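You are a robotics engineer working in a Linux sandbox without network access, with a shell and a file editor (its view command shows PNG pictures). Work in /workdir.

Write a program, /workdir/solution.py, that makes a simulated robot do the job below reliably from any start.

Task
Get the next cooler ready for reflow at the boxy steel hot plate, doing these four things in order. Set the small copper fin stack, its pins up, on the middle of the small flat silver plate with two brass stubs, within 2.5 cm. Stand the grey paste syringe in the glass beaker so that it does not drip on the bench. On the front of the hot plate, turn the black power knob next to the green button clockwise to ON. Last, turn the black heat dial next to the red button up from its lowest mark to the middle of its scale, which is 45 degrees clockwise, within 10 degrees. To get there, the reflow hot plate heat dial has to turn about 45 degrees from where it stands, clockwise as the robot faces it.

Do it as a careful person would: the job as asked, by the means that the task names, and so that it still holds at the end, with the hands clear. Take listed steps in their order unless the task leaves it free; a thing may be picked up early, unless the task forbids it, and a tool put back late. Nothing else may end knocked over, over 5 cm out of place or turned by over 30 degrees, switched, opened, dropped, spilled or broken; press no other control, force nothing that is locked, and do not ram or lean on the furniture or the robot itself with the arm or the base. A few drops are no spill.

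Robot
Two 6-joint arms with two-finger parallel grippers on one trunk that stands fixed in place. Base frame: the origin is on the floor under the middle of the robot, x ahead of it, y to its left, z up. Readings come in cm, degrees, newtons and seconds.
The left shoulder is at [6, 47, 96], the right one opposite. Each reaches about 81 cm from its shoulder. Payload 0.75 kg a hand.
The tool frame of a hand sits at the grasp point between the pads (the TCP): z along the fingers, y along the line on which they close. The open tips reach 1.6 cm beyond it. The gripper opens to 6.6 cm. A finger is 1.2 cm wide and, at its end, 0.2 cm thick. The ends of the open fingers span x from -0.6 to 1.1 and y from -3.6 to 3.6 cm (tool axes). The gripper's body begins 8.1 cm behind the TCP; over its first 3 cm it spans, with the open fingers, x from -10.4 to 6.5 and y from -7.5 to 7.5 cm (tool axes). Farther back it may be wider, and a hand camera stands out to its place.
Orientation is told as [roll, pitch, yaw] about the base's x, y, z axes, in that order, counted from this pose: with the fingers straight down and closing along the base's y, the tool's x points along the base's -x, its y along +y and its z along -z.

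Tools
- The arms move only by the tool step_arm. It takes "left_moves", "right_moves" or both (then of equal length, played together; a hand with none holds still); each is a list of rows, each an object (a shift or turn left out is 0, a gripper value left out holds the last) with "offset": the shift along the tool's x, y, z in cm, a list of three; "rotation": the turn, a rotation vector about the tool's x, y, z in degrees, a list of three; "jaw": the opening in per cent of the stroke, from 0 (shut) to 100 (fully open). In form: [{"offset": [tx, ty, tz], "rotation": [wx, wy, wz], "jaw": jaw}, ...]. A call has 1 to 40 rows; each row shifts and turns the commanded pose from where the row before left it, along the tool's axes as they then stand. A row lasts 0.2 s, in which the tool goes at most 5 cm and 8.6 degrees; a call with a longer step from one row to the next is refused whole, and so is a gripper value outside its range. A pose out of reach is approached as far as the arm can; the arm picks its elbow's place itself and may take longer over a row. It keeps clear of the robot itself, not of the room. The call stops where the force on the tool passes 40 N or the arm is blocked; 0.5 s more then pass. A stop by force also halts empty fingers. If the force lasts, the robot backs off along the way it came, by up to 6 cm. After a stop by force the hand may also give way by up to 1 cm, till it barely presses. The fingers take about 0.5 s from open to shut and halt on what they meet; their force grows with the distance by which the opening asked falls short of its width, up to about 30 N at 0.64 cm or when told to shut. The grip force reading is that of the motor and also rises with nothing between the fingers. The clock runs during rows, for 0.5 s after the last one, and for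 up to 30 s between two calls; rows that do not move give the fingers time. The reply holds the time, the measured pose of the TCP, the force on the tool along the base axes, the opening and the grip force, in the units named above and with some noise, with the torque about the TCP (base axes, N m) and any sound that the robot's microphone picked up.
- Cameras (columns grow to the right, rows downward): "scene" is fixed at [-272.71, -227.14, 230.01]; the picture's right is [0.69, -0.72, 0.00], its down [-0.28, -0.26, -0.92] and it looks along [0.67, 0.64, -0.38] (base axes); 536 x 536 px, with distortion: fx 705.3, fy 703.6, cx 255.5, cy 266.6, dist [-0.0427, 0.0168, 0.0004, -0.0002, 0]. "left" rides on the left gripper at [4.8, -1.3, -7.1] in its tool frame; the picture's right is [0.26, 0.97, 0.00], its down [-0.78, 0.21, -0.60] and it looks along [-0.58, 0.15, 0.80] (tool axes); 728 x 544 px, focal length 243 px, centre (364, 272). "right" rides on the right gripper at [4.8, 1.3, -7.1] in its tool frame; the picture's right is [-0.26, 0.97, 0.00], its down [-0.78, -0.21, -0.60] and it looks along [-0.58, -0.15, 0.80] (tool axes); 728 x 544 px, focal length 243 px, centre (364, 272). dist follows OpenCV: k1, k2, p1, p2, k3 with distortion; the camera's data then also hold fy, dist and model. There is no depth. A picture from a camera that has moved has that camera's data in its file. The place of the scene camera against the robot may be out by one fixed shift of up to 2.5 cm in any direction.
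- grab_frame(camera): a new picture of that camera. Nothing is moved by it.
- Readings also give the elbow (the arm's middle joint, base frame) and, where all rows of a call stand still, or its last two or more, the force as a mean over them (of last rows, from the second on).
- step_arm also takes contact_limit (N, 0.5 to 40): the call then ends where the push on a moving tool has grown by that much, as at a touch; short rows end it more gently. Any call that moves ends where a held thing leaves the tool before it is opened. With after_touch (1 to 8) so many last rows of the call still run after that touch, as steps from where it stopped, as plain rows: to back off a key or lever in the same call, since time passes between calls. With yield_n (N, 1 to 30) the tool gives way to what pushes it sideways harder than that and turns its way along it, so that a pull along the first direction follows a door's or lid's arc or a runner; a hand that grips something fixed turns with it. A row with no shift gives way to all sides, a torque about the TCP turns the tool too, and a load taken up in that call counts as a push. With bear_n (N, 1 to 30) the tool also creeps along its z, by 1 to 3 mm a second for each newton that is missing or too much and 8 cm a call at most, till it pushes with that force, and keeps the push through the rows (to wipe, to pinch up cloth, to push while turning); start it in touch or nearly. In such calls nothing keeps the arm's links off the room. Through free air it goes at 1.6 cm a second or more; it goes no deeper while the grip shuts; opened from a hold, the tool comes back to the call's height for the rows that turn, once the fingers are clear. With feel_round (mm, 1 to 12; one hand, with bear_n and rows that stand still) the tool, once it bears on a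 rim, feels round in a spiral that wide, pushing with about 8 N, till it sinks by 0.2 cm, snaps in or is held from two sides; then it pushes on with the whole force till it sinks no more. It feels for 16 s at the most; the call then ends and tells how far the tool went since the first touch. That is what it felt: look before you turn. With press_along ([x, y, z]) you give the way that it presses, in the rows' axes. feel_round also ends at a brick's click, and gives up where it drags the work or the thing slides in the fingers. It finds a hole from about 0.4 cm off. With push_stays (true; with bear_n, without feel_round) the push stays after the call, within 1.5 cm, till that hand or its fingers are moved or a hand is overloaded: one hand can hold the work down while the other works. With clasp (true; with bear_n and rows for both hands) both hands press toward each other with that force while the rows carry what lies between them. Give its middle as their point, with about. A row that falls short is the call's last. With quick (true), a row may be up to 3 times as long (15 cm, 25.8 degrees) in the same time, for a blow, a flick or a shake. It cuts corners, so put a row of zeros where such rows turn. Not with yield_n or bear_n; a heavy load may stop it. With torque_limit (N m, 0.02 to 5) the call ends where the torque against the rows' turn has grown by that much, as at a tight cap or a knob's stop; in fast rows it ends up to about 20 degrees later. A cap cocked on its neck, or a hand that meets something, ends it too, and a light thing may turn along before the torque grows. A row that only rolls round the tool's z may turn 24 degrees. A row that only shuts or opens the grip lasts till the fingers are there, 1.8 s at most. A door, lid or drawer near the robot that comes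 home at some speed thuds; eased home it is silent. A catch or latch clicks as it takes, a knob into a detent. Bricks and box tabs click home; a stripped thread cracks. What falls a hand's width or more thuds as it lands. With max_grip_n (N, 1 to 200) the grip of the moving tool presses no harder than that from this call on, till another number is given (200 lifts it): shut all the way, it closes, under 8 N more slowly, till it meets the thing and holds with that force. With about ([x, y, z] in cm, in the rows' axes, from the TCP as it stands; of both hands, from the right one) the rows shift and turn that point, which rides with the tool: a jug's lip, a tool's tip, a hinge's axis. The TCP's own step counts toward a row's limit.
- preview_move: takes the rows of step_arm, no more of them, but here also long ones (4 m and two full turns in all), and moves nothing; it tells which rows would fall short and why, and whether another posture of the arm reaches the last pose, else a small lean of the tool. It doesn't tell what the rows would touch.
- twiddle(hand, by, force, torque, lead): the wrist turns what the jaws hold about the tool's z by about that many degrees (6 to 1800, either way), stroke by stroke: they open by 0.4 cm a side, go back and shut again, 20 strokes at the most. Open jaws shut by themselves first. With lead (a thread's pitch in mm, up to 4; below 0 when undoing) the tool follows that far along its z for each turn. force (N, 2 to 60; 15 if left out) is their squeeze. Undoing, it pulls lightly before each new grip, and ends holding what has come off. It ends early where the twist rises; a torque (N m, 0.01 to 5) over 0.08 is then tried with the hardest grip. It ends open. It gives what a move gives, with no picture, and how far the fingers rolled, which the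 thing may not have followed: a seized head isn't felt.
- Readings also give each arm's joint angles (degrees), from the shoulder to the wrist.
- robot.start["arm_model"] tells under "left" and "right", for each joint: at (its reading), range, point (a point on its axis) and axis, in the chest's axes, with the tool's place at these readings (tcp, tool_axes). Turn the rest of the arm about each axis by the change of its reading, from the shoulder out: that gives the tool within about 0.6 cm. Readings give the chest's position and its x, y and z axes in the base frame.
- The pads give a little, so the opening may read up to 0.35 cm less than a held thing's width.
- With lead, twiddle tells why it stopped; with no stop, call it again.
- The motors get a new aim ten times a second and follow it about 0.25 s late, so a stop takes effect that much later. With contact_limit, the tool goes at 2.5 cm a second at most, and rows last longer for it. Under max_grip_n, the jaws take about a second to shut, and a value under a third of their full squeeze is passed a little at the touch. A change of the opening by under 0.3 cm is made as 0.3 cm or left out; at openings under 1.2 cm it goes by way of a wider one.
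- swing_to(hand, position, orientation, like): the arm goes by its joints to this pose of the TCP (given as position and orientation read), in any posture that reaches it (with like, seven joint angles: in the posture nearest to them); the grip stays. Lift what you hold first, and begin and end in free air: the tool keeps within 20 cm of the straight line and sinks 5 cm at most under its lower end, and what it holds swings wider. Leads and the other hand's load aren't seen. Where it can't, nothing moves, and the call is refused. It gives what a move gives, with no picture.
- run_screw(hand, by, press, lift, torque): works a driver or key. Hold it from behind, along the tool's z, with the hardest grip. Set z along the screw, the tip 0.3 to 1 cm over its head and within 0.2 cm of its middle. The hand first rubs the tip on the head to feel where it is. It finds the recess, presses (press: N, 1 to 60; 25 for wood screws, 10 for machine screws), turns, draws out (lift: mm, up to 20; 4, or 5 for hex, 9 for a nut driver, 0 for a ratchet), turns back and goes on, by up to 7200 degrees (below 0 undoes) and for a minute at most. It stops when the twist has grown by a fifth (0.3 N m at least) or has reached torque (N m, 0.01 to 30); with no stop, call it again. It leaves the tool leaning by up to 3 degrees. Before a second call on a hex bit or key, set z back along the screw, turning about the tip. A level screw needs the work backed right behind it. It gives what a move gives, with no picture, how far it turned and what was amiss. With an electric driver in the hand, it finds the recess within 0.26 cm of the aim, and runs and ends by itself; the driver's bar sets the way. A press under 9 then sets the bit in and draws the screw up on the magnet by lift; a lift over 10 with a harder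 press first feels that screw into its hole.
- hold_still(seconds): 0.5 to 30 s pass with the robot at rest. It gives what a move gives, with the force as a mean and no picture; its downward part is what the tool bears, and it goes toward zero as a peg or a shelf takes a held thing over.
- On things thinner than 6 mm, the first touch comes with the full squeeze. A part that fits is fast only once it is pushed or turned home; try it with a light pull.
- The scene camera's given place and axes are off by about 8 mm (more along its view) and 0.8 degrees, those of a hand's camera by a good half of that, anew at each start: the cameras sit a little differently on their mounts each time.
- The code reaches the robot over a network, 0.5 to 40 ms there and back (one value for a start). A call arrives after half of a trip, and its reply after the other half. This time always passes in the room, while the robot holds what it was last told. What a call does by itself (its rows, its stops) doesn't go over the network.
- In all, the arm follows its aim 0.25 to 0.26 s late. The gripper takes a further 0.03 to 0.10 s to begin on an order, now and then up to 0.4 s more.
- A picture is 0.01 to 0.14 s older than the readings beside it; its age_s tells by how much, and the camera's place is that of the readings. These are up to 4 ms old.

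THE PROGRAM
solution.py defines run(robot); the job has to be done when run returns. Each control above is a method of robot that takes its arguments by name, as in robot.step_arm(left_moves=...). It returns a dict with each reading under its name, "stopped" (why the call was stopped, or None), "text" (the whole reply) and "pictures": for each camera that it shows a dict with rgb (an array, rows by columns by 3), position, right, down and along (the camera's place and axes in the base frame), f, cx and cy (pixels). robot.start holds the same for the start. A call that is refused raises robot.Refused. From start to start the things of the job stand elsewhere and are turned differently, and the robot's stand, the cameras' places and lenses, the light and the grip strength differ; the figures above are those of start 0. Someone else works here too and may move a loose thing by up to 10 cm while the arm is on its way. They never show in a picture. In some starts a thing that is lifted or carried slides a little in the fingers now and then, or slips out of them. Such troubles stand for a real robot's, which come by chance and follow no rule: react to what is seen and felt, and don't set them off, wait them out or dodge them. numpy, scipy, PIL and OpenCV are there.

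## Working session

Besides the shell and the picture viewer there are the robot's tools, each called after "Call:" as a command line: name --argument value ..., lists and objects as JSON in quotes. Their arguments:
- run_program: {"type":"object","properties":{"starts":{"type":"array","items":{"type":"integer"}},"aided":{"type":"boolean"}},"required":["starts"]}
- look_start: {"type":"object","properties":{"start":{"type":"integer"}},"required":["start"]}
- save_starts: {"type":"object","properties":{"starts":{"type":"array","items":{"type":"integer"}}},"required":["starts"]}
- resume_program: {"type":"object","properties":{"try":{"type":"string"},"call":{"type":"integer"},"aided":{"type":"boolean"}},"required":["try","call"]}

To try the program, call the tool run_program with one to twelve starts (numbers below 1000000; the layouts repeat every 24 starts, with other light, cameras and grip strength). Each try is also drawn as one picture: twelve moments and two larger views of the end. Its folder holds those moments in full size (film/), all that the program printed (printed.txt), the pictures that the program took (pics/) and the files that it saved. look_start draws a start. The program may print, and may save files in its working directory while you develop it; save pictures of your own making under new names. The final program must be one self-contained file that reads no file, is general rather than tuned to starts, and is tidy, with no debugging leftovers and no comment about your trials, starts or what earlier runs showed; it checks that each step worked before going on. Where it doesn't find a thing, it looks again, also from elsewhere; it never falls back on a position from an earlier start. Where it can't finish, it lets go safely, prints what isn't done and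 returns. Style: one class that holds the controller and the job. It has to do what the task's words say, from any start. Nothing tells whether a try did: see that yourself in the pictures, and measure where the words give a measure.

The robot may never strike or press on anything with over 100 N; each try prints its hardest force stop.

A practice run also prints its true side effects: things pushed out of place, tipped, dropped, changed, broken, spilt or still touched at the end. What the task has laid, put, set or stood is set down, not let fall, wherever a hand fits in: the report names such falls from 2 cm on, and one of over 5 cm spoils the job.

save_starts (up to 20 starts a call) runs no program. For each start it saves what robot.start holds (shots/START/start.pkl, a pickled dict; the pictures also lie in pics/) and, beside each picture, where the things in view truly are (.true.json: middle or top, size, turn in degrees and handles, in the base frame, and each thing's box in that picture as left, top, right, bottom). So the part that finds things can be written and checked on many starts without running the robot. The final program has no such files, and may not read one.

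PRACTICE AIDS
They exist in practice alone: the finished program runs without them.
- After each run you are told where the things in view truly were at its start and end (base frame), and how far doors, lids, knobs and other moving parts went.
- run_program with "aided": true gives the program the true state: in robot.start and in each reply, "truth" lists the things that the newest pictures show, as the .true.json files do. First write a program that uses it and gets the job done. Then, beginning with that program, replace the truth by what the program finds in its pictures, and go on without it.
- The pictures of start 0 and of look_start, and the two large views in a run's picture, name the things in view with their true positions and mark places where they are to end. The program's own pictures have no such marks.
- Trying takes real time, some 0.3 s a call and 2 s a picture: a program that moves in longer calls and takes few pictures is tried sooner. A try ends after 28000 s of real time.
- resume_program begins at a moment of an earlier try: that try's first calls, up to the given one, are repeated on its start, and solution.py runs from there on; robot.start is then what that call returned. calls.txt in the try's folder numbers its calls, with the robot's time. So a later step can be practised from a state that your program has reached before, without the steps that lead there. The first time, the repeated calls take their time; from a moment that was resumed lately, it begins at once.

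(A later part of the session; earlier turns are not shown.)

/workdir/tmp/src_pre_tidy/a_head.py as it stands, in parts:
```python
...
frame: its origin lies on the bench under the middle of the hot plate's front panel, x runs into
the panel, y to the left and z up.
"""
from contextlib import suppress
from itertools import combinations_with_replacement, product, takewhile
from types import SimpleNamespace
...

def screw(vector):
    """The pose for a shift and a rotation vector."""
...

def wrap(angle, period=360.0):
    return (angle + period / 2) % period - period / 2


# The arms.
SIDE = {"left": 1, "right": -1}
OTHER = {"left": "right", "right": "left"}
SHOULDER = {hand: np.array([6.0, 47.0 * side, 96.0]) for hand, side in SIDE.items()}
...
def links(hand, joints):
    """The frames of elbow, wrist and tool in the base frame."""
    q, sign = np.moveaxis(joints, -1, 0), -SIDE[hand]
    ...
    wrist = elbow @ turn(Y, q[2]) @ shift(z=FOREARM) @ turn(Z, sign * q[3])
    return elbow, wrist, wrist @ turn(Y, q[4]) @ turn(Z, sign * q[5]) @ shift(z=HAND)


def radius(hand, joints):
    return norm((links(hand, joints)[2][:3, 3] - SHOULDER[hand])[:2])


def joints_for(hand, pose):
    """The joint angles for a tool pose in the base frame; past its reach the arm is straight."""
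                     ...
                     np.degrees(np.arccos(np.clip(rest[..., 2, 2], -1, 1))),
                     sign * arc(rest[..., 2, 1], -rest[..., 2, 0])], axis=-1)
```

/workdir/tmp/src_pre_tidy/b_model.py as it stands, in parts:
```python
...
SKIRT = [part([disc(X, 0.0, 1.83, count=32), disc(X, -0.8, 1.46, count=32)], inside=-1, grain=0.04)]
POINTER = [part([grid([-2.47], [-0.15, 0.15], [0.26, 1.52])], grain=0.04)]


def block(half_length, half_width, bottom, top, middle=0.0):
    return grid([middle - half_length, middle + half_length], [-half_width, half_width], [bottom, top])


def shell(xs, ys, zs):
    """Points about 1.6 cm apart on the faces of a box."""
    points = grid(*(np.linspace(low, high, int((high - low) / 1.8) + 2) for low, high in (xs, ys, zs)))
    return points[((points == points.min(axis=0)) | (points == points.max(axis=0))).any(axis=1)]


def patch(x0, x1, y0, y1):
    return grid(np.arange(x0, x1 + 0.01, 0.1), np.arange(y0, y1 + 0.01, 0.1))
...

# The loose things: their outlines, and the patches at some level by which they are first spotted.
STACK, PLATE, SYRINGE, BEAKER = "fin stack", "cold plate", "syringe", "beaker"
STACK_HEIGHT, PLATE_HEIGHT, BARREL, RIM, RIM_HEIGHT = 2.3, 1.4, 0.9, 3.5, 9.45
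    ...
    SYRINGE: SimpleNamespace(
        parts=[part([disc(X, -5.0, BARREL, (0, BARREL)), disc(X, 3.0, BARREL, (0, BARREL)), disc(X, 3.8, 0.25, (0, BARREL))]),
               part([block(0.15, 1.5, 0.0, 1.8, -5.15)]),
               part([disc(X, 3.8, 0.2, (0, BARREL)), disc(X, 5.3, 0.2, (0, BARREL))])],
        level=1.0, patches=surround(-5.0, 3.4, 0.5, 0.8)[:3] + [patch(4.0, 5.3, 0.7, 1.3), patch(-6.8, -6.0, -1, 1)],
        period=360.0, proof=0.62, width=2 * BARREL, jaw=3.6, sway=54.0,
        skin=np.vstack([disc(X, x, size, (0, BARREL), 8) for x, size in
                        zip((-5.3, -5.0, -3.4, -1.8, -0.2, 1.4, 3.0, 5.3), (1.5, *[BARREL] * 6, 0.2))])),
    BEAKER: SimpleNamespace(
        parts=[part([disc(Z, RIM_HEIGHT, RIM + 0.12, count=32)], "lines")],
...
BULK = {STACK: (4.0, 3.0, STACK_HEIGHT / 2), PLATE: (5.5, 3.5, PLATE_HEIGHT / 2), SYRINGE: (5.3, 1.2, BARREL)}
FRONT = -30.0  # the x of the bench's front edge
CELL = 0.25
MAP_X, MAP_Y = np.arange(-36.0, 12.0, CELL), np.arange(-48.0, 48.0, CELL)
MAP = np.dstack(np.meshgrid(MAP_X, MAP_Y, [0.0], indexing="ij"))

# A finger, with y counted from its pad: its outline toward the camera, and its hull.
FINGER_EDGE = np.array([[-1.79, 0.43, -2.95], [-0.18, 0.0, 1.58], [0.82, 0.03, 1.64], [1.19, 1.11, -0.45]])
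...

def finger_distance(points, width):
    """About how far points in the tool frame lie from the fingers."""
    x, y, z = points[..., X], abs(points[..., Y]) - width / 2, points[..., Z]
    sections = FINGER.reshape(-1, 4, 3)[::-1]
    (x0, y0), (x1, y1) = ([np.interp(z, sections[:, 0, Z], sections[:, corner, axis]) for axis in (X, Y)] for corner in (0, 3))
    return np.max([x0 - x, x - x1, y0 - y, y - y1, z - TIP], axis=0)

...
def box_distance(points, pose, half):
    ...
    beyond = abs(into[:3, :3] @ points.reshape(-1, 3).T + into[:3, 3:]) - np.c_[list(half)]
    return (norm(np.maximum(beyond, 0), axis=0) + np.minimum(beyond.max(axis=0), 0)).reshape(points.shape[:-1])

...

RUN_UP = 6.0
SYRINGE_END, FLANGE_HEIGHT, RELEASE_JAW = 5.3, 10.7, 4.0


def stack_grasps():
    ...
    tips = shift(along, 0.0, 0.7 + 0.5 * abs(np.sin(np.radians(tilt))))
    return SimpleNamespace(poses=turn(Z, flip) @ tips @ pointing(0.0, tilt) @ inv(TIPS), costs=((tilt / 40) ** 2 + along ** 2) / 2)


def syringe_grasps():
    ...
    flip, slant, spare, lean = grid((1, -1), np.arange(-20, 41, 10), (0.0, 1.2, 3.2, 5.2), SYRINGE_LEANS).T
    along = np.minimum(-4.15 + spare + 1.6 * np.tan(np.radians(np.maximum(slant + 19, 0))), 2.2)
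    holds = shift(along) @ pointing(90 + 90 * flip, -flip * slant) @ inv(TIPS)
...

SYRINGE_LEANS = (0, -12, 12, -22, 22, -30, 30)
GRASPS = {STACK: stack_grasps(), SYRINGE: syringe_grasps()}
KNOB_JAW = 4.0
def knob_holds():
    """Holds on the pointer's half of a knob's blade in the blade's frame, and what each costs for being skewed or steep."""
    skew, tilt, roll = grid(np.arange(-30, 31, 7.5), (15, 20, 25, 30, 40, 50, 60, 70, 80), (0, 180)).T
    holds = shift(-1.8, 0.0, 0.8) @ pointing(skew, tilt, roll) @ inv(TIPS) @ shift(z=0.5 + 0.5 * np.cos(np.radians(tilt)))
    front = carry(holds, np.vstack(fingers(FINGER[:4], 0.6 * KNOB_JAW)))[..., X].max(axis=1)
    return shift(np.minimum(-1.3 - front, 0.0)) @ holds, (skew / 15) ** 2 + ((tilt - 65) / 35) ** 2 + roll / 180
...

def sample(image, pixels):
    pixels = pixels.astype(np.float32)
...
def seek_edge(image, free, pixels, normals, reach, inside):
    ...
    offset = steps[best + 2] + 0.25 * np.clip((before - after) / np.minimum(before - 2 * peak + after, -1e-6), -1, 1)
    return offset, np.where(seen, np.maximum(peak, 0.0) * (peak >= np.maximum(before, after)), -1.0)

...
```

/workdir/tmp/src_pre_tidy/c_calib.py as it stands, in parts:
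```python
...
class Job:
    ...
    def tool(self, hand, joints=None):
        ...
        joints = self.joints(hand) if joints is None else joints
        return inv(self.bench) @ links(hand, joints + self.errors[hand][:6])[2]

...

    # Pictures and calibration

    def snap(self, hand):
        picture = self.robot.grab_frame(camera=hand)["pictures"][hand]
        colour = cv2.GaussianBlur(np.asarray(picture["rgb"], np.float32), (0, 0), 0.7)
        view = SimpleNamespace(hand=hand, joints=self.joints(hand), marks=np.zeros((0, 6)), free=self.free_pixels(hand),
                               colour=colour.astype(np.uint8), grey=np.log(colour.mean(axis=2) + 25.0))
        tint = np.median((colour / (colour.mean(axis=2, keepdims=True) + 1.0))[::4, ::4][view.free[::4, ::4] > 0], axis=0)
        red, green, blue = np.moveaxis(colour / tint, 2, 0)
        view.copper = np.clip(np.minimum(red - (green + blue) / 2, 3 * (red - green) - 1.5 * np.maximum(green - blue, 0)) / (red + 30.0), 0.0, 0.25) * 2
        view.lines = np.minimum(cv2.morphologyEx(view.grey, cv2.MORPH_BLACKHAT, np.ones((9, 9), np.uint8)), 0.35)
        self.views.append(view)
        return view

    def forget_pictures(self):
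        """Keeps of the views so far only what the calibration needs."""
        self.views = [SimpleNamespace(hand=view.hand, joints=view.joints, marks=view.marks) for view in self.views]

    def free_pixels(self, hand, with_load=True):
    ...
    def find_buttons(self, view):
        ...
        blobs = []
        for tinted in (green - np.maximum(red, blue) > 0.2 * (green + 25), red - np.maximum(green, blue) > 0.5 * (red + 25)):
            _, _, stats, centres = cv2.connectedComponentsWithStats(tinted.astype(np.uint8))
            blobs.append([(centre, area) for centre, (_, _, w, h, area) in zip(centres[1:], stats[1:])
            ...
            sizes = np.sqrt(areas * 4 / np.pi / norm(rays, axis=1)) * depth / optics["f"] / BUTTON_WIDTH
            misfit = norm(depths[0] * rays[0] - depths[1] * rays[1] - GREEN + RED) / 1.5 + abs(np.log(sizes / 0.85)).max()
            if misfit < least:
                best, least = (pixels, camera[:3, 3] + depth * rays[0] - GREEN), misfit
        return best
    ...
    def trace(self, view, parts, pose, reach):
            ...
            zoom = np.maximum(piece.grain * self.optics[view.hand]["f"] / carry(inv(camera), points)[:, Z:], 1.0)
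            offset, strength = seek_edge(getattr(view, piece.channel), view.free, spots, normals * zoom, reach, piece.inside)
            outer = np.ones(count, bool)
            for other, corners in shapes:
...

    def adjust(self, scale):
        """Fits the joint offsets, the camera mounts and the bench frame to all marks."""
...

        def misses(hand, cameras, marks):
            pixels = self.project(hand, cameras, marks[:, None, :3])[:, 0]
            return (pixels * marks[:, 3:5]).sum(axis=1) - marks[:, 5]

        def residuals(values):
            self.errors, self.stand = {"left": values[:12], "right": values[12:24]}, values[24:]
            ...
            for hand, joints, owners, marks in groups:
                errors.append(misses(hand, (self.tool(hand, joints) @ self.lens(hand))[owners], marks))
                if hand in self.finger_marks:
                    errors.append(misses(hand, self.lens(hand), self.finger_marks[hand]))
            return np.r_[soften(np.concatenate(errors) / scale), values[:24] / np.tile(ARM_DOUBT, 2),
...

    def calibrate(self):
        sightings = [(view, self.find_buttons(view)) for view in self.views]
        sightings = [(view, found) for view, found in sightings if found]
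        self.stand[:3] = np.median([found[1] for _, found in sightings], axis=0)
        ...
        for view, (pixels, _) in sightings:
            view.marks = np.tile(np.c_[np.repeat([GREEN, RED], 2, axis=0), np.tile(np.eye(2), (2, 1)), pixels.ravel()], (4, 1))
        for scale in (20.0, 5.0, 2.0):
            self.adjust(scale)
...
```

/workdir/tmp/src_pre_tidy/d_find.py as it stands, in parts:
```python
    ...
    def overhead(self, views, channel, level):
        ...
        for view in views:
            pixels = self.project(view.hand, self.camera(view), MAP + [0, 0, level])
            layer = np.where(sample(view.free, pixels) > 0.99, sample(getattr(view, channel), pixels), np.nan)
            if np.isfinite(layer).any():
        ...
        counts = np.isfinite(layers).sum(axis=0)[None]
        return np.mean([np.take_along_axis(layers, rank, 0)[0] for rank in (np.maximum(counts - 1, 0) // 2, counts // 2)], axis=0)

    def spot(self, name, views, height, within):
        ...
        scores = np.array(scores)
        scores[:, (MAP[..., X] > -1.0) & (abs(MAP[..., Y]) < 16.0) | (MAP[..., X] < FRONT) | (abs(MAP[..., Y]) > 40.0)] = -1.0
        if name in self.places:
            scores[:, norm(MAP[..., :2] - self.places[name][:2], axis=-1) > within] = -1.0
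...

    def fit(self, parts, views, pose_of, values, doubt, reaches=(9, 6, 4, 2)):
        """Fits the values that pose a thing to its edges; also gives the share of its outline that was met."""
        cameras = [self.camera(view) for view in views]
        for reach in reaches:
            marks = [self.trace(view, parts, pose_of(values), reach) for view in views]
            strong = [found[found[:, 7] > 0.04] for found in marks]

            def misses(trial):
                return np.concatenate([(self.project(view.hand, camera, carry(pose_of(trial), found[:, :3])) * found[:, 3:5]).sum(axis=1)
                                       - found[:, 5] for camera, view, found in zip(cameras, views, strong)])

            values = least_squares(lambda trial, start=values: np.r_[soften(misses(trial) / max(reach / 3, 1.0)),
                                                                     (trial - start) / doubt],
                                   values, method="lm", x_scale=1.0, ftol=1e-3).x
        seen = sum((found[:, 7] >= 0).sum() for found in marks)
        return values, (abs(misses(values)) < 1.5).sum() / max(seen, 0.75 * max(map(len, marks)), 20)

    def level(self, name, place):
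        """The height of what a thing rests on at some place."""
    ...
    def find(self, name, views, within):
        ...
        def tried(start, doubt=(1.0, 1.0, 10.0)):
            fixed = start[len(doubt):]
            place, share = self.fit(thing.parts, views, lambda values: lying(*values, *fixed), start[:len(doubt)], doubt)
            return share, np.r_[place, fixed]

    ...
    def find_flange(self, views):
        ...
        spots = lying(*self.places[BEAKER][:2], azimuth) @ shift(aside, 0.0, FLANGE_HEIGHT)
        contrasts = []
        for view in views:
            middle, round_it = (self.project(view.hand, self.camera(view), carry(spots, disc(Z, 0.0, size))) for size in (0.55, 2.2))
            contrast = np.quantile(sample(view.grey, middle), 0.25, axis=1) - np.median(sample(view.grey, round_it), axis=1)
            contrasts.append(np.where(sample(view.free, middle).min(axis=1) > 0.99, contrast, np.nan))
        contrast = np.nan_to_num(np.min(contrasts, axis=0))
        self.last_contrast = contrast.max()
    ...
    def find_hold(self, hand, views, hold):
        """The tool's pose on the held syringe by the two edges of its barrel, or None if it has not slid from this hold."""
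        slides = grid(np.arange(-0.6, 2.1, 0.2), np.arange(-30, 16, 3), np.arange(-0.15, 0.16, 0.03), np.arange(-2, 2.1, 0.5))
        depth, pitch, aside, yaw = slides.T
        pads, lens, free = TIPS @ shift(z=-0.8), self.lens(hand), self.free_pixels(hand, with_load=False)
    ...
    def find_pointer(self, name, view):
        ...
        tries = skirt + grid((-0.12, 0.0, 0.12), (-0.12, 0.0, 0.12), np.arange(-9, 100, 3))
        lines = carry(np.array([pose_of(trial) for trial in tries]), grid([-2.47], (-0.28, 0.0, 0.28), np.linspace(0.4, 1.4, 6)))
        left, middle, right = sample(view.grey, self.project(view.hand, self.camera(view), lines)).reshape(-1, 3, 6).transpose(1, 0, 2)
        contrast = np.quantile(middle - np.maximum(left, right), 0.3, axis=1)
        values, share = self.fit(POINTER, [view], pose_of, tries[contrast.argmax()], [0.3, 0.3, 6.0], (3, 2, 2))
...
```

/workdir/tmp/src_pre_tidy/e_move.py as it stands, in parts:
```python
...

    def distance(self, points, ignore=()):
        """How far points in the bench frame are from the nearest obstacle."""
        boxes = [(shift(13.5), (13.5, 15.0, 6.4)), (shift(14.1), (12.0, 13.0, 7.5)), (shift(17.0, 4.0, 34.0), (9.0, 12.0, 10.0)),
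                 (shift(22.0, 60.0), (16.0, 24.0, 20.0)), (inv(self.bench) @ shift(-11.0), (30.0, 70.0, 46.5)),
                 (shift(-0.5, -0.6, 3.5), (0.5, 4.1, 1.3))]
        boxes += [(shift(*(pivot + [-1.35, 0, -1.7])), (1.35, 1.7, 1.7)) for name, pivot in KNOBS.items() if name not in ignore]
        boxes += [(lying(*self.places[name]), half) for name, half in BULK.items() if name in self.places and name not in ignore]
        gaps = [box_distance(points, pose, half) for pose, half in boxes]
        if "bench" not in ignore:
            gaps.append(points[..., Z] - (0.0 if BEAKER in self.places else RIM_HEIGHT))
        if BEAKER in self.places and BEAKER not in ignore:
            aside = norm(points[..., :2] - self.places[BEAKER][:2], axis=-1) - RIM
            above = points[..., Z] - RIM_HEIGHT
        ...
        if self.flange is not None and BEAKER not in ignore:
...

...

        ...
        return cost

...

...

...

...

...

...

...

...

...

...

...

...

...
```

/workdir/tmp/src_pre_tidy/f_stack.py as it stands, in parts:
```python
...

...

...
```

```bash
cd /workdir; cat > tmp/e8.py <<'EOF'
from sub import *
import glob,re
# ---- head
sub('''the panel, y to the left and z up.
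''','''the panel, y to the left and z up. The place of a loose thing is (x, y, yaw, z, roll, pitch).
''')
sub('''def wrap(angle, period=360.0):
    return (angle + period / 2) % period - period / 2
''','''def wrap(angle, period=360.0):
    return (angle + period / 2) % period - period / 2


def excess(values):
    return np.maximum(values, 0.0)
''')
# ---- model
sub('''        parts=[part([disc(X, -5.0, BARREL, (0, BARREL)), disc(X, 3.0, BARREL, (0, BARREL)), disc(X, 3.8, 0.25, (0, BARREL))]),
               part([block(0.15, 1.5, 0.0, 1.8, -5.15)]),
               part([disc(X, 3.8, 0.2, (0, BARREL)), disc(X, 5.3, 0.2, (0, BARREL))])],
''','''        parts=[part(turned({-5.0: BARREL, 3.0: BARREL, 3.8: 0.25})), part([block(0.15, 1.5, 0.0, 1.8, -5.15)]),
               part(turned({3.8: 0.2, 5.3: 0.2}))],
''')
sub('''        skin=np.vstack([disc(X, x, size, (0, BARREL), 8) for x, size in
                        zip((-5.3, -5.0, -3.4, -1.8, -0.2, 1.4, 3.0, 5.3), (1.5, *[BARREL] * 6, 0.2))])),
''','''        skin=np.vstack(turned({-5.3: 1.5, **dict.fromkeys(np.linspace(-5.0, 3.0, 6), BARREL), 5.3: 0.2}, 8))),
''')
sub('''def patch(x0, x1, y0, y1):''','''def turned(sizes, count=20):
    """Circles round the lying syringe's axis, with some radius at each x."""
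    return [disc(X, x, size, (0.0, BARREL), count) for x, size in sizes.items()]


def patch(x0, x1, y0, y1):''')
sub('''# The loose things: their outlines, and the patches at some level by which they are first spotted.
''','''# The loose things. Each is spotted by its patches at some level, and counts as found once the share `proof` of its
# outline is met. One that is carried has a width, an opening of the jaws, a tilt that it may take, and a skin of points.
''')
sub('''    sections = FINGER.reshape(-1, 4, 3)[::-1]
    (x0, y0), (x1, y1) = ([np.interp(z, sections[:, 0, Z], sections[:, corner, axis]) for axis in (X, Y)] for corner in (0, 3))
''','''    sections = FINGER.reshape(-1, 4, 3)[::-1]
    x0, y0, x1, y1 = (np.interp(z, sections[:, 0, Z], sections[:, corner, axis]) for corner in (0, 3) for axis in (X, Y))
''')
sub('''    return SimpleNamespace(poses=turn(Z, flip) @ tips @ pointing(0.0, tilt) @ inv(TIPS), costs=((tilt / 40) ** 2 + along ** 2) / 2)
''','''    return SimpleNamespace(poses=turn(Z, flip) @ tips @ pointing(0.0, tilt) @ inv(TIPS),
                           costs=((tilt / 40) ** 2 + along ** 2) / 2)
''')
sub('''"""Holds on the pointer's half of a knob's blade in the blade's frame, and what each costs for being skewed or steep."""''',
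    '''"""Holds on the pointer's half of a knob's blade, in the blade's frame, and what each costs for being askew."""''')
sub('''    holds = shift(-1.8, 0.0, 0.8) @ pointing(skew, tilt, roll) @ inv(TIPS) @ shift(z=0.5 + 0.5 * np.cos(np.radians(tilt)))
''','''    depth = 0.5 + 0.5 * np.cos(np.radians(tilt))
    holds = shift(-1.8, 0.0, 0.8) @ pointing(skew, tilt, roll) @ inv(TIPS) @ shift(z=depth)
''')
sub('''SYRINGE_LEANS = (0, -12, 12, -22, 22, -30, 30)
GRASPS''','''GRASPS''')
sub('''SYRINGE_END, FLANGE_HEIGHT, RELEASE_JAW = 5.3, 10.7, 4.0
''','''SYRINGE_END, FLANGE_HEIGHT, RELEASE_JAW = 5.3, 10.7, 4.0
SYRINGE_LEANS = (0, -12, 12, -22, 22, -30, 30)
''')
sub('''RUN_UP = 6.0
''','''# Grasps. A hand comes up to each along its fingers, from RUN_UP away.
RUN_UP = 6.0
''')
sub('''def sample(image, pixels):''','''# Pictures.
def sample(image, pixels):''')
# ---- calib
sub('''    # Pictures and calibration

''','''    def pixels(self, view, points):
        return self.project(view.hand, self.camera(view), points)

    def shade(self, view, points):
        return sample(view.grey, self.pixels(view, points))

    # Pictures and calibration

''')
subdef('snap','''
    def snap(self, hand):
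        """A new view, with channels for brightness, for copper and for the thin dark lines of glass."""
        picture = self.robot.grab_frame(camera=hand)["pictures"][hand]
        colour = cv2.GaussianBlur(np.asarray(picture["rgb"], np.float32), (0, 0), 0.7)
        view = SimpleNamespace(hand=hand, joints=self.joints(hand), marks=np.zeros((0, 6)), free=self.free_pixels(hand),
                               colour=colour.astype(np.uint8), grey=np.log(colour.mean(axis=2) + 25.0))
        samples = colour[::4, ::4][view.free[::4, ::4] > 0]
        tint = np.median(samples / (samples.mean(axis=1, keepdims=True) + 1.0), axis=0)
        red, green, blue = np.moveaxis(colour / tint, 2, 0)
        warmth = np.minimum(red - (green + blue) / 2, 3 * (red - green) - 1.5 * excess(green - blue))
        view.copper = np.clip(warmth / (red + 30.0), 0.0, 0.25) * 2
        view.lines = np.minimum(cv2.morphologyEx(view.grey, cv2.MORPH_BLACKHAT, np.ones((9, 9), np.uint8)), 0.35)
        self.views.append(view)
        return view
''')
sub('''        for tinted in (green - np.maximum(red, blue) > 0.2 * (green + 25), red - np.maximum(green, blue) > 0.5 * (red + 25)):
''','''        for own, other, purity in ((green, red, 0.2), (red, green, 0.5)):
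            tinted = own - np.maximum(other, blue) > purity * (own + 25)
''')
sub('''            misfit = norm(depths[0] * rays[0] - depths[1] * rays[1] - GREEN + RED) / 1.5 + abs(np.log(sizes / 0.85)).max()
''','''            misfit = norm(depths[0] * rays[0] - depths[1] * rays[1] - GREEN + RED) / 1.5
            misfit += abs(np.log(sizes / 0.85)).max()
''')
sub('''            offset, strength = seek_edge(getattr(view, piece.channel), view.free, spots, normals * zoom, reach, piece.inside)
''','''            image = getattr(view, piece.channel)
            offset, strength = seek_edge(image, view.free, spots, normals * zoom, reach, piece.inside)
''')
sub('''            view.marks = np.tile(np.c_[np.repeat([GREEN, RED], 2, axis=0), np.tile(np.eye(2), (2, 1)), pixels.ravel()], (4, 1))
''','''            marks = np.c_[np.repeat([GREEN, RED], 2, axis=0), np.tile(np.eye(2), (2, 1)), pixels.ravel()]
            view.marks = np.tile(marks, (4, 1))
''')
sub('''    def calibrate(self):
''','''    def calibrate(self):
        """Calibrates on the buttons first, and then on the hot plate's edges."""
''')
# ---- find
sub('''            pixels = self.project(view.hand, self.camera(view), MAP + [0, 0, level])
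''','''            pixels = self.pixels(view, MAP + [0, 0, level])
''')
sub('''        return np.mean([np.take_along_axis(layers, rank, 0)[0] for rank in (np.maximum(counts - 1, 0) // 2, counts // 2)], axis=0)
''','''        middles = np.concatenate([np.maximum(counts - 1, 0) // 2, counts // 2])
        return np.take_along_axis(layers, middles, 0).mean(axis=0)
''')
sub('''        scores[:, (MAP[..., X] > -1.0) & (abs(MAP[..., Y]) < 16.0) | (MAP[..., X] < FRONT) | (abs(MAP[..., Y]) > 40.0)] = -1.0
''','''        scores[:, OFF_LIMITS] = -1.0
''')
sub('''MAP = np.dstack(np.meshgrid(MAP_X, MAP_Y, [0.0], indexing="ij"))
''','''MAP = np.dstack(np.meshgrid(MAP_X, MAP_Y, [0.0], indexing="ij"))
OFF_LIMITS = (MAP[..., X] > -1.0) & (abs(MAP[..., Y]) < 16.0) | (MAP[..., X] < FRONT) | (abs(MAP[..., Y]) > 40.0)
''')
subdef('fit','''
    def fit(self, parts, views, pose_of, values, doubt, reaches=(9, 6, 4, 2)):
        """Fits the values that pose a thing to its edges; also gives the share of its outline that was met."""
        def misses(trial):
            return np.concatenate([self.misses(view.hand, inv(pose_of(trial)) @ camera, found)
                                   for camera, view, found in zip(cameras, views, strong)])

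        def residuals(trial):
            return np.r_[soften(misses(trial) / max(reach / 3, 1.0)), (trial - values) / doubt]

        cameras = [self.camera(view) for view in views]
        for reach in reaches:
            marks = [self.trace(view, parts, pose_of(values), reach) for view in views]
            strong = [found[found[:, 7] > 0.04] for found in marks]
            values = least_squares(residuals, values.copy(), method="lm", x_scale=1.0, ftol=1e-3).x
        seen = sum((found[:, 7] >= 0).sum() for found in marks)
        return values, (abs(misses(values)) < 1.5).sum() / max(seen, 0.75 * max(map(len, marks)), 20)
''')
sub('''        def misses(hand, cameras, marks):
            pixels = self.project(hand, cameras, marks[:, None, :3])[:, 0]
            return (pixels * marks[:, 3:5]).sum(axis=1) - marks[:, 5]

''','')
sub('errors.append(misses(hand, (self','errors.append(self.misses(hand, (self')
sub('errors.append(misses(hand, self.lens','errors.append(self.misses(hand, self.lens')
sub('''    def adjust(self, scale):''','''    def misses(self, hand, cameras, marks):
        """By how many pixels the points of some marks miss their edges."""
        pixels = self.project(hand, cameras, marks[:, None, :3])[:, 0]
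        return (pixels * marks[:, 3:5]).sum(axis=1) - marks[:, 5]

    def adjust(self, scale):''')
sub('''            fixed = start[len(doubt):]
            place, share = self.fit(thing.parts, views, lambda values: lying(*values, *fixed), start[:len(doubt)], doubt)
''','''            free, fixed = np.split(start, [len(doubt)])
            place, share = self.fit(thing.parts, views, lambda values: lying(*values, *fixed), free, doubt)
''')
sub('''            middle, round_it = (self.project(view.hand, self.camera(view), carry(spots, disc(Z, 0.0, size))) for size in (0.55, 2.2))
            contrast = np.quantile(sample(view.grey, middle), 0.25, axis=1) - np.median(sample(view.grey, round_it), axis=1)
            contrasts.append(np.where(sample(view.free, middle).min(axis=1) > 0.99, contrast, np.nan))
''','''            contrast = np.quantile(self.shade(view, middle), 0.25, axis=1) - np.median(self.shade(view, round_it), axis=1)
            seen = sample(view.free, self.pixels(view, middle)).min(axis=1) > 0.99
            contrasts.append(np.where(seen, contrast, np.nan))
''')
sub('''        contrasts = []
''','''        middle, round_it = (carry(spots, disc(Z, 0.0, size)) for size in (0.55, 2.2))
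        contrasts = []
''')
sub('''"""The tool's pose on the held syringe by the two edges of its barrel, or None if it has not slid from this hold."""
        slides = grid(np.arange(-0.6, 2.1, 0.2), np.arange(-30, 16, 3), np.arange(-0.15, 0.16, 0.03), np.arange(-2, 2.1, 0.5))
''','''"""The tool's pose on the held syringe by the edges of its barrel, or None if it has not slid from this hold."""
        slides = grid(np.arange(-0.6, 2.1, 0.2), np.arange(-30, 16, 3), np.arange(-0.15, 0.16, 0.03),
                      np.arange(-2.0, 2.1, 0.5))
''')
sub('''        lines = carry(np.array([pose_of(trial) for trial in tries]), grid([-2.47], (-0.28, 0.0, 0.28), np.linspace(0.4, 1.4, 6)))
        left, middle, right = sample(view.grey, self.project(view.hand, self.camera(view), lines)).reshape(-1, 3, 6).transpose(1, 0, 2)
''','''        poses, line = np.array([pose_of(trial) for trial in tries]), grid([-2.47], [0.0], np.linspace(0.4, 1.4, 6))
        left, middle, right = (self.shade(view, carry(poses, line + [0.0, y, 0.0])) for y in (-0.28, 0.0, 0.28))
''')
# ---- move
subdef('distance','''
    def distance(self, points, ignore=()):
        """How far points in the bench frame are from the nearest obstacle."""
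        boxes = [*FIXTURES, (inv(self.bench) @ TRUNK[0], TRUNK[1])]
        boxes += [(shift(*(pivot + [-1.35, 0.0, -1.7])), (1.35, 1.7, 1.7))
                  for name, pivot in KNOBS.items() if name not in ignore]
        boxes += [(self.pose(name), half) for name, half in BULK.items() if name in self.places and name not in ignore]
        gaps = [box_distance(points, pose, half) for pose, half in boxes]
        if "bench" not in ignore:
            gaps.append(points[..., Z] - (0.0 if BEAKER in self.places else RIM_HEIGHT))
        if BEAKER in self.places and BEAKER not in ignore:
            aside = norm(points[..., :2] - self.places[BEAKER][:2], axis=-1) - RIM
            above = points[..., Z] - RIM_HEIGHT
            gaps.append(np.hypot(excess(aside), excess(above)) - excess(-np.maximum(aside, above)) - 0.5)
        if self.flange is not None and BEAKER not in ignore:
            gaps.append(norm((points - self.flange) * [1.0, 1.0, 1.6], axis=-1) - 1.7)
        return np.min(gaps, axis=0) - self.slack
''')
sub('''POINTER = [part([grid([-2.47], [-0.15, 0.15], [0.26, 1.52])], grain=0.04)]
''','''POINTER = [part([grid([-2.47], [-0.15, 0.15], [0.26, 1.52])], grain=0.04)]

# What the arms keep off, each a pose and the half sizes of a box that stands on it.
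FIXTURES = [
    (shift(13.5), (13.5, 15.0, 6.4)),  # the hot plate's housing
    (shift(14.1), (12.0, 13.0, 7.5)),  # its top
    (shift(-0.5, -0.6, 3.5), (0.5, 4.1, 1.3)),  # its buttons
    (shift(17.0, 4.0, 34.0), (9.0, 12.0, 10.0)),  # the fume hood over it
    (shift(22.0, 60.0), (16.0, 24.0, 20.0)),  # the fume extractor
]
TRUNK = shift(-11.0), (30.0, 70.0, 46.5)  # the robot's own stand, in the base frame
FRONT = -30.0  # the x of the bench's front edge
''')
sub('''FRONT = -30.0  # the x of the bench's front edge
CELL''','''CELL''')
sub('''        elbow, wrist, tool = (inv(self.bench) @ frame for frame in links(hand, joints + self.errors[hand][:6]))
''','''        wrist, tool = (inv(self.bench) @ frame for frame in links(hand, joints + self.errors[hand][:6]))
''')
sub('''        arm = np.concatenate([carry(wrist, grid([0], [0], np.arange(-30, 1, 3))), carry(tool, grid([0], [0], [-17, -14]))], axis=-2)
''','''        forearm, neck = carry(wrist, grid([0], [0], np.arange(-30, 1, 3))), carry(tool, grid([0], [0], [-17, -14]))
        arm = np.concatenate([forearm, neck], axis=-2)
''')
sub('"""The frames of elbow, wrist and tool in the base frame."""','"""The frames of wrist and tool in the base frame."""')
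sub('return elbow, wrist, wrist @ turn','return wrist, wrist @ turn')
sub('''            cost[some] = np.where(gap > 0, 3 * np.maximum(1 - gap / wanted, 0) ** 2 + 3 * np.maximum(1 - room[some] / 20, 0) ** 2, np.inf)
''','''            tightness = excess(1 - gap / wanted) ** 2 + excess(1 - room[some] / 20) ** 2
            cost[some] = np.where(gap > 0, 3 * tightness, np.inf)
''')
subdef('wind','''
    def wind(self, hand):
        """How far the shoulder's command is ahead of its reading, by the torque that shows in the force."""
        wrist = links(hand, self.joints(hand))[0][:3, 3] - SHOULDER[hand]
        axis = np.cross([0.0, 0.0, 1.0], wrist) / norm(wrist[:2])
        torque = np.cross(wrist, self.reading[f"{hand}_ft_force"]) @ axis
        return -SHOULDER_GIVE * torque - SAG * radius(hand, self.joints(hand))
''')
sub('norm((links(hand, joints)[2][:3, 3]','norm((links(hand, joints)[1][:3, 3]')
sub('links(hand, joints + self.errors[hand][:6])[2]','links(hand, joints + self.errors[hand][:6])[1]')
sub('''            probe = links(hand, np.linspace(aims[-1], joints + lead * shoulder, 9))[2]
            hops = np.array([unscrew(hop) for hop in inv(probe[:-1]) @ probe[1:]])
            count = int(8 * max(norm(hops[:, :3], axis=1).max(), norm(hops[:, 3:], axis=1).max() / 2.2) / pace) + 1
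            aims += list(np.linspace(aims[-1], joints + lead * shoulder, count + 1)[1:])
        poses = links(hand, np.array(aims))[2]
        rows = [{"offset": hop[:3].tolist(), "rotation": hop[3:].tolist()} for hop in map(unscrew, inv(poses[:-1]) @ poses[1:])]
''','''            probe = hops(hand, np.linspace(aims[-1], joints + lead * shoulder, 9))
            count = int(8 * max(norm(probe[:, :3], axis=1).max(), norm(probe[:, 3:], axis=1).max() / 2.2) / pace) + 1
            aims += list(np.linspace(aims[-1], joints + lead * shoulder, count + 1)[1:])
        rows = [row(hop) for hop in hops(hand, np.array(aims))]
''')
sub('''def joints_for(hand, pose):''','''def hops(hand, path):
    """The tool's shift and turn from each set of joint angles to the next."""
    poses = links(hand, path)[1]
    return np.array([unscrew(hop) for hop in inv(poses[:-1]) @ poses[1:]])


def row(hop):
    return {"offset": hop[:3].tolist(), "rotation": hop[3:].tolist()}


def joints_for(hand, pose):''')
sub('''        self.step(hand, [{"offset": (hop[:3] / count).tolist(), "rotation": (hop[3:] / count).tolist()}] * count)
''','''        self.step(hand, [row(hop / count)] * count)
''')
sub('''            goal = goal + np.insert(np.linalg.lstsq(np.delete(effect, 1, axis=1), effect[:, 1] * change, rcond=None)[0], 1, -change)
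''','''            stand_ins = np.linalg.lstsq(np.delete(effect, 1, axis=1), effect[:, 1] * change, rcond=None)[0]
            goal = goal + np.insert(stand_ins, 1, -change)
''')
subdef('route','''
    def route(self, hand, goal, ignore=()):
        """The best way from here to some joint readings, by way of a point over either end if need be."""
        def detours(joints):
            pose = self.tool(hand, joints)
            options = [self.aim_for(hand, shift(-back, 0.0, rise) @ pose) for back, rise in ((0, 3), (0, 8), (5, 1.5))]
            options += [joints - [0, lean, bend, 0, 0, 0] for lean, bend in ((7, -3), (15, -8), (28, -18))]
            return [[]] + [[tuple(option)] for option in options if joint_room(option) > -3]

        @cache
        def leg(first, last):
            joints = np.linspace(first, last, int(abs(np.subtract(last, first)).max() / 3) + 4)
            return self.clearance(hand, joints, self.width(hand), load, ignore), self.tool(hand, joints)[:, :3, 3]

        def cost(path):
            gaps, places = (np.concatenate(values) for values in zip(*map(leg, path, path[1:])))
            run = np.cumsum(np.r_[0, norm(np.diff(places, axis=0), axis=1)])
            needed = np.minimum(gaps[0] + 0.3 * run, gaps[-1] + 0.3 * (run[-1] - run))
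            short = excess(np.minimum(needed, 3.0 if load is None else 1.8) - gaps).max()
            hazard = 0.0 if load is None else places[:, Z].max() + excess(FRONT + 10.0 - places[:, X].min())
            self.last_short = short
            return run[-1] + 60 * short + 2 * len(path) + 2 * hazard

        start, load = self.joints(hand), self.held[hand]
        paths = [[tuple(start), *first, *last, tuple(goal)] for first, last in product(detours(start), detours(goal))]
        self.last_route = cost(min(paths, key=cost))
        return list(np.array(min(paths, key=cost)[1:]))
''')
sub('''            path, _ = self.route(hand, goal, ignore)
            if self.drive(hand, path, 3.2 if self.held[hand] is None else 1.6):
''','''            if self.drive(hand, self.route(hand, goal), 3.2 if self.held[hand] is None else 1.6):
''')
sub('def go(self, hand, goal, ignore=()):','def go(self, hand, goal):')
sub('def travel(self, hand, pose, ignore=()):','def travel(self, hand, pose):')
sub('self.go(hand, self.aim_for(hand, pose), ignore)','self.go(hand, self.aim_for(hand, pose))')
sub('def route(self, hand, goal, ignore=()):','def route(self, hand, goal):')
sub('self.clearance(hand, joints, self.width(hand), load, ignore), self.tool','self.clearance(hand, joints, self.width(hand), load), self.tool')
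sub('from itertools import','from functools import cache\nfrom itertools import')
sub('''def radius(hand, joints):''','''def joint_room(joints):
    return np.minimum(joints - JOINT_LOW, JOINT_HIGH - joints).min(axis=-1)


def radius(hand, joints):''')
sub('room = np.minimum(joints - JOINT_LOW, JOINT_HIGH - joints).min(axis=-1)\n','room = joint_room(joints)\n')
sub('''        home = joints_for(hand, shift(28.0, SHOULDER[hand][Y], 117.0) @ DOWN)
        if abs(self.joints(hand) - home).max() > 6:
            self.go(hand, home)
''','''        if abs(self.joints(hand) - HOME[hand]).max() > 6:
            self.go(hand, HOME[hand])
''')
sub('[joints_for(hand, shift(28.0, SHOULDER[hand][Y], 117.0) @ DOWN)]','[HOME[hand]]')
sub('''                     sign * arc(rest[..., 2, 1], -rest[..., 2, 0])], axis=-1)
''','''                     sign * arc(rest[..., 2, 1], -rest[..., 2, 0])], axis=-1)


HOME = {hand: joints_for(hand, shift(28.0, SHOULDER[hand][Y], 117.0) @ DOWN) for hand in SIDE}
''')
sub('''                chosen.append(norm((joints[:, None] - joints[chosen]) * [2, 2, 1, 1, 1, 0.5], axis=2).min(axis=1).argmax())
''','''                differences = norm((joints[:, None] - joints[chosen]) * [2, 2, 1, 1, 1, 0.5], axis=2)
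                chosen.append(differences.min(axis=1).argmax())
''')
subdef('vantage','''
    def in_sight(self, hand, poses, points):
        """The share of some points that a hand's camera sees from each pose."""
        return sample(self.free_pixels(hand), self.project(hand, poses @ self.lens(hand), points)).mean(axis=1)

    def likeness(self, hand, poses, views, scale):
        """A cost for each pose that puts a hand's camera near where it was in earlier views."""
        eyes = (poses @ self.lens(hand))[:, :3, 3]
        return sum(4 * np.exp(-norm(eyes - self.camera(view)[:3, 3], axis=1) / scale) for view in views)

    def swing(self, hand, poses, start=None):
        """The largest turn of a joint on the way to each pose, from some pose or from the present one."""
        joints = self.joints(hand) if start is None else self.aim_for(hand, start)
        return abs(self.aim_for(hand, poses) - joints).max(axis=1)

    def vantage(self, points, away, tilt, unlike):
        """A hand and a pose from which it sees some points from about that far, unlike some earlier views."""
        azimuth, tilts, aside, spare = grid(np.arange(-105, 106, 15), np.arange(0, 61, 15), (-0.05, 0.2), (0, 5, 11, 20)).T
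        back = away + spare
        poses = shift(*points.mean(axis=0)) @ pointing(azimuth, tilts) @ shift(aside * back, 0.0, -back)
        askew = np.degrees(np.arccos(np.minimum(poses[:, :3, Z] @ pointing(0.0, tilt)[:3, Z], 1.0)))
        options = []
        for hand in self.hands:
            cost = self.rate(hand, poses, self.width(hand), self.held[hand], wanted=4.0) + askew / 25 + spare / 6
            cost += self.likeness(hand, poses, unlike, 10.0) + self.swing(hand, poses) / 60
            cost -= 15 * self.in_sight(hand, poses, points)
            options.append((cost.min(), hand, poses[cost.argmin()]))
        cost, hand, pose = min(options, key=lambda option: option[0])
        if not np.isfinite(cost):
            raise Trouble("no camera can be brought to look there")
        return hand, pose
''')
sub('''    def look(self, points, away, hands=None, tilt=10.0, unlike=()):
        hand, pose = self.vantage(points, away, hands or self.hands, tilt, unlike)
''','''    def look(self, points, away, unlike, tilt=10.0):
        hand, pose = self.vantage(points, away, tilt, unlike)
''')
sub('''            views.append(self.look(grid(np.arange(-28, -1, 3), y + np.arange(-12, 13, 3), [1.0]), 27.0, unlike=[*unlike, *views]))
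''','''            area = grid(np.arange(FRONT + 2, -1, 3), y + np.arange(-12, 13, 3), [1.0])
            views.append(self.look(area, 27.0, [*unlike, *views]))
''')
sub('''            x, y = self.places[name][:2]
            for away in (22.0, 26.0, 30.0):
                views.append(self.look(grid(x + np.arange(-9, 10, 3), y + np.arange(-9, 10, 3), [THINGS[name].level]), away, unlike=views))
''','''            area = grid(*(self.places[name][:2, None] + np.arange(-9, 10, 3)), [THINGS[name].level])
            for away in (22.0, 26.0, 30.0):
                views.append(self.look(area, away, views))
''')
sub('14.0, unlike=views))','14.0, views))')
sub('9.0, tilt=65.0, unlike=views))','9.0, views, tilt=65.0))')
# ---- handling
subdef('peek','''
    def peek(self, name, hand, pose, unlike):
        """A view of a thing past the load, from near the way to a pose. The load stays low and well over the bench."""
        steps, tilts = np.arange(-15, 16, 3), np.linspace(-1.0, 1.0, 7) * THINGS[self.taken[0]].sway
        x, y, z, yaw, tilt = grid(steps, steps, (0.0, 2.0, 4.5), (-30, 0, 30), tilts).T
        poses = shift(x, y, z) @ about(pose[:3, 3], turn(Z, yaw)) @ pose @ turn(Y, tilt)
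        loads = carry(poses, self.held[hand].mean(axis=0, keepdims=True))[:, 0]
        corners = carry(self.pose(name), THINGS[name].parts[0].points)
        outline = np.vstack([(corners + np.roll(corners, skip, axis=0)) / 2 for skip in range(3)])
        sight = (poses @ self.lens(hand))[:, :3, 3] - outline.mean(axis=0)
        cost = (6 - 5 * self.in_sight(hand, poses, outline)) ** 2 + self.likeness(hand, poses, unlike, 6.0)
        cost += excess(43 - arc(sight[:, Z], norm(sight[:, :2], axis=1))) / 4 + abs(tilt) / 40
        cost += excess(FRONT + 10.0 - loads[:, X]) / 1.5 + excess(loads[:, Z] - 6.0) / 5
        for end in (self.tool(hand), pose):
            cost += norm((poses - end)[:, :3, 3], axis=1) / 10 + self.swing(hand, poses, end) / 80
        some = np.argsort(cost)[:2400]
        cost = cost[some] + self.rate(hand, poses[some], self.width(hand), self.held[hand])
        if np.isfinite(cost.min()):
            self.travel(hand, poses[some[cost.argmin()]])
        return self.observe(hand)
''')
sub('''def screw(vector):''','''def about(point, rotation):
    return shift(*point) @ rotation @ shift(*-point)


def screw(vector):''')
sub('''        return self.hands[which], index, spots[relays[which, :, index].argmin()] if onward[best] < finishes[best] else None
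''','''        spot = spots[relays[which, :, index].argmin()] if onward[best] < finishes[best] else None
        return self.hands[which], index, spot
''')
sub('''        return goals, self.grasp_costs(STACK, hand, goals) + (1.5 * abs(np.sin(np.radians(twist))) + 2.0 * back)[:, None]
''','''        flaws = 1.5 * abs(np.sin(np.radians(twist))) + 2.0 * back
        return goals, self.grasp_costs(STACK, hand, goals) + flaws[:, None]
''')
subdef('drag_plan','''
    def pulls(self, finishes):
        """The best few shifts of the stack over the bench to where it can be gripped, each with its cost."""
        here = self.pose(STACK)
        heading, length = grid(np.arange(0, 360, 22.5), (3.0, 5.0, 7.0, 9.5, 12.0)).T
        ways = turn(Z, heading)[:, :3, X].T * length
        gaps = np.array([self.gap(STACK, shift(*share * ways) @ here) for share in np.linspace(0.0, 1.0, 5)])
        costs = length / 6 + 8 * excess(np.minimum(gaps[0] + 0.3, 1.5) - gaps[1:].min(axis=0)) + excess(2.0 - gaps[-1])
        for twist in (-12.0, 0.0, 12.0):
            takes = self.take_costs(STACK, shift(*ways) @ here @ turn(Z, twist))
            costs += np.minimum(takes.min(axis=(0, 2)), 6.0) * (0.5 if twist else 1.5)
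            costs += np.minimum((takes + finishes[:, None]).min(axis=(0, 2)), 10.0) / 10
        return [(shift(*ways[:, index]), costs[index]) for index in np.argsort(costs)[:8]]

    def drag_plan(self, finishes):
        """The hand, the pose with its shut fingertips on the fins, and the shift that brings the stack within reach."""
        azimuth, tilt, roll, along = grid(np.arange(-75, 76, 15), (20, 32, 44, 56), np.arange(-60, 61, 30), (-2, 0, 2)).T
        turns = pointing(azimuth, tilt, roll)
        tips = carry(turns, np.vstack(fingers(FINGER, 0.0)))
        lowest = tips[np.arange(len(tips)), tips[..., Z].argmin(axis=1)]
        touches = shift(*((self.pose(STACK) @ shift(along, 0.0, STACK_HEIGHT))[:, :3, 3] - lowest).T) @ turns
        pulls, best = self.pulls(finishes), (np.inf, None)
        for hand in self.hands:
            rate = partial(self.rate, hand, width=0.0, ignore=(STACK,), wanted=2.5)
            first = rate(touches) + (tilt / 50) ** 2 + (roll / 90) ** 2 + abs(along) / 2
            some = np.argsort(first)[:40]
            for pull, cost in pulls:
                totals = first[some] + cost + rate(pull @ touches[some])
                if totals.min() < best[0]:
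                    best = totals.min(), (hand, touches[some[totals.argmin()]], pull)
        if best[1] is None:
            raise Trouble("the fin stack is out of reach")
        return best[1]
''')
sub('from functools import cache\n','from functools import cache, partial\n')
sub('''                if not self.drive(hand, self.follow(hand, [waypoint]), 0.6, press=7.0) or self.miss(hand, waypoint) > 1.8:
''','''                through = self.drive(hand, self.follow(hand, [waypoint]), 0.6, press=7.0)
                if not through or self.miss(hand, waypoint) > 1.8:
''')
sub('''"""Brings the syringe over the beaker, allowing for slides in the fingers; gives the pose to lower it to, or None."""''',
    '''"""Brings the syringe over the beaker, however it slides in the fingers; gives the pose to lower it to, or None."""''')
sub('''        if not self.recheck(BEAKER, hand, lambda: self.insertion(hand, hold)[0]) or (inside := self.hover(hand, hold)) is None:
            return False
''','''        if not self.recheck(BEAKER, hand, lambda: self.insertion(hand, hold)[0]):
            return False
        if (inside := self.hover(hand, hold)) is None:
            return False
''')
sub('cost += abs(self.aim_for(hand, over) - self.joints(hand)).max(axis=1) / 60','cost += self.swing(hand, over) / 60')
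sub('''            cost, hand, hold, first, last = min((cost + (leads[first] / 25) ** 2 + onward[last], hand, hold, first, last)
                                                for cost, hand, hold, first, last in twists
                                                if first >= here and last > here and leads[first] < 39)
''','''            cost, hand, hold, first, last = min(
                (cost + (leads[first] / 25) ** 2 + onward[last], hand, hold, first, last)
                for cost, hand, hold, first, last in twists if first >= here and last > here and leads[first] < 39)
''')
sub('''                steps = shift(*pivot) @ turn(X, np.linspace(0.0, rest, int(abs(rest) / 6) + 2)[1:]) @ shift(*-pivot)
                path = list(takewhile(lambda joints: abs(joints).max() < 170.0, self.follow(hand, steps @ self.tool(hand))))
''','''                poses = about(pivot, turn(X, np.linspace(0.0, rest, int(abs(rest) / 6) + 2)[1:])) @ self.tool(hand)
                path = list(takewhile(lambda joints: abs(joints).max() < 170.0, self.follow(hand, poses)))
''')
sub('''            return knob_pushes(self.pivots[name], np.linspace(first, last, int((last - first) / 20) + 2), attitude)[:, 0]
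''','''            angles = np.linspace(first, last, int((last - first) / 20) + 2)
            return knob_pushes(self.pivots[name], angles, attitude)[:, 0]
''')
sub('norm(np.maximum(beyond, 0), axis=0)','norm(excess(beyond), axis=0)')
sub('2 * np.maximum(2.4 - gaps, 0)','2 * excess(2.4 - gaps)')
sub('8 * np.maximum(0.8 - gap, 0)','8 * excess(0.8 - gap)')
sub('np.maximum(slant + 19, 0)','excess(slant + 19)')
sub('np.maximum(peak, 0.0) *','excess(peak) *')
EOF
PYTHONPATH=. python3 tmp/e8.py && ./build.sh; awk 'length>120 {print FILENAME":"FNR": "length": "$0}' src/*.py | cut -c5-
```

```text
 1527  9390 78935 /workdir/solution.py
b_model.py:58: 121: # outline is met. One that is carried has a width, an opening of the jaws, a tilt that it may take, and a skin of points.
b_model.py:102: 121:     x0, y0, x1, y1 = (np.interp(z, sections[:, 0, Z], sections[:, corner, axis]) for corner in (0, 3) for axis in (X, Y))
d_find.py:95: 122:             contrast = np.quantile(self.shade(view, middle), 0.25, axis=1) - np.median(self.shade(view, round_it), axis=1)
e_move.py:232: 123:         azimuth, tilts, aside, spare = grid(np.arange(-105, 106, 15), np.arange(0, 61, 15), (-0.05, 0.2), (0, 5, 11, 20)).T
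f_stack.py:197: 121:         azimuth, tilt, roll, along = grid(np.arange(-75, 76, 15), (20, 32, 44, 56), np.arange(-60, 61, 30), (-2, 0, 2)).T
g_syringe.py:38: 123:         """Brings the syringe over the beaker, however it slides in the fingers; gives the pose to lower it to, or None."""
```

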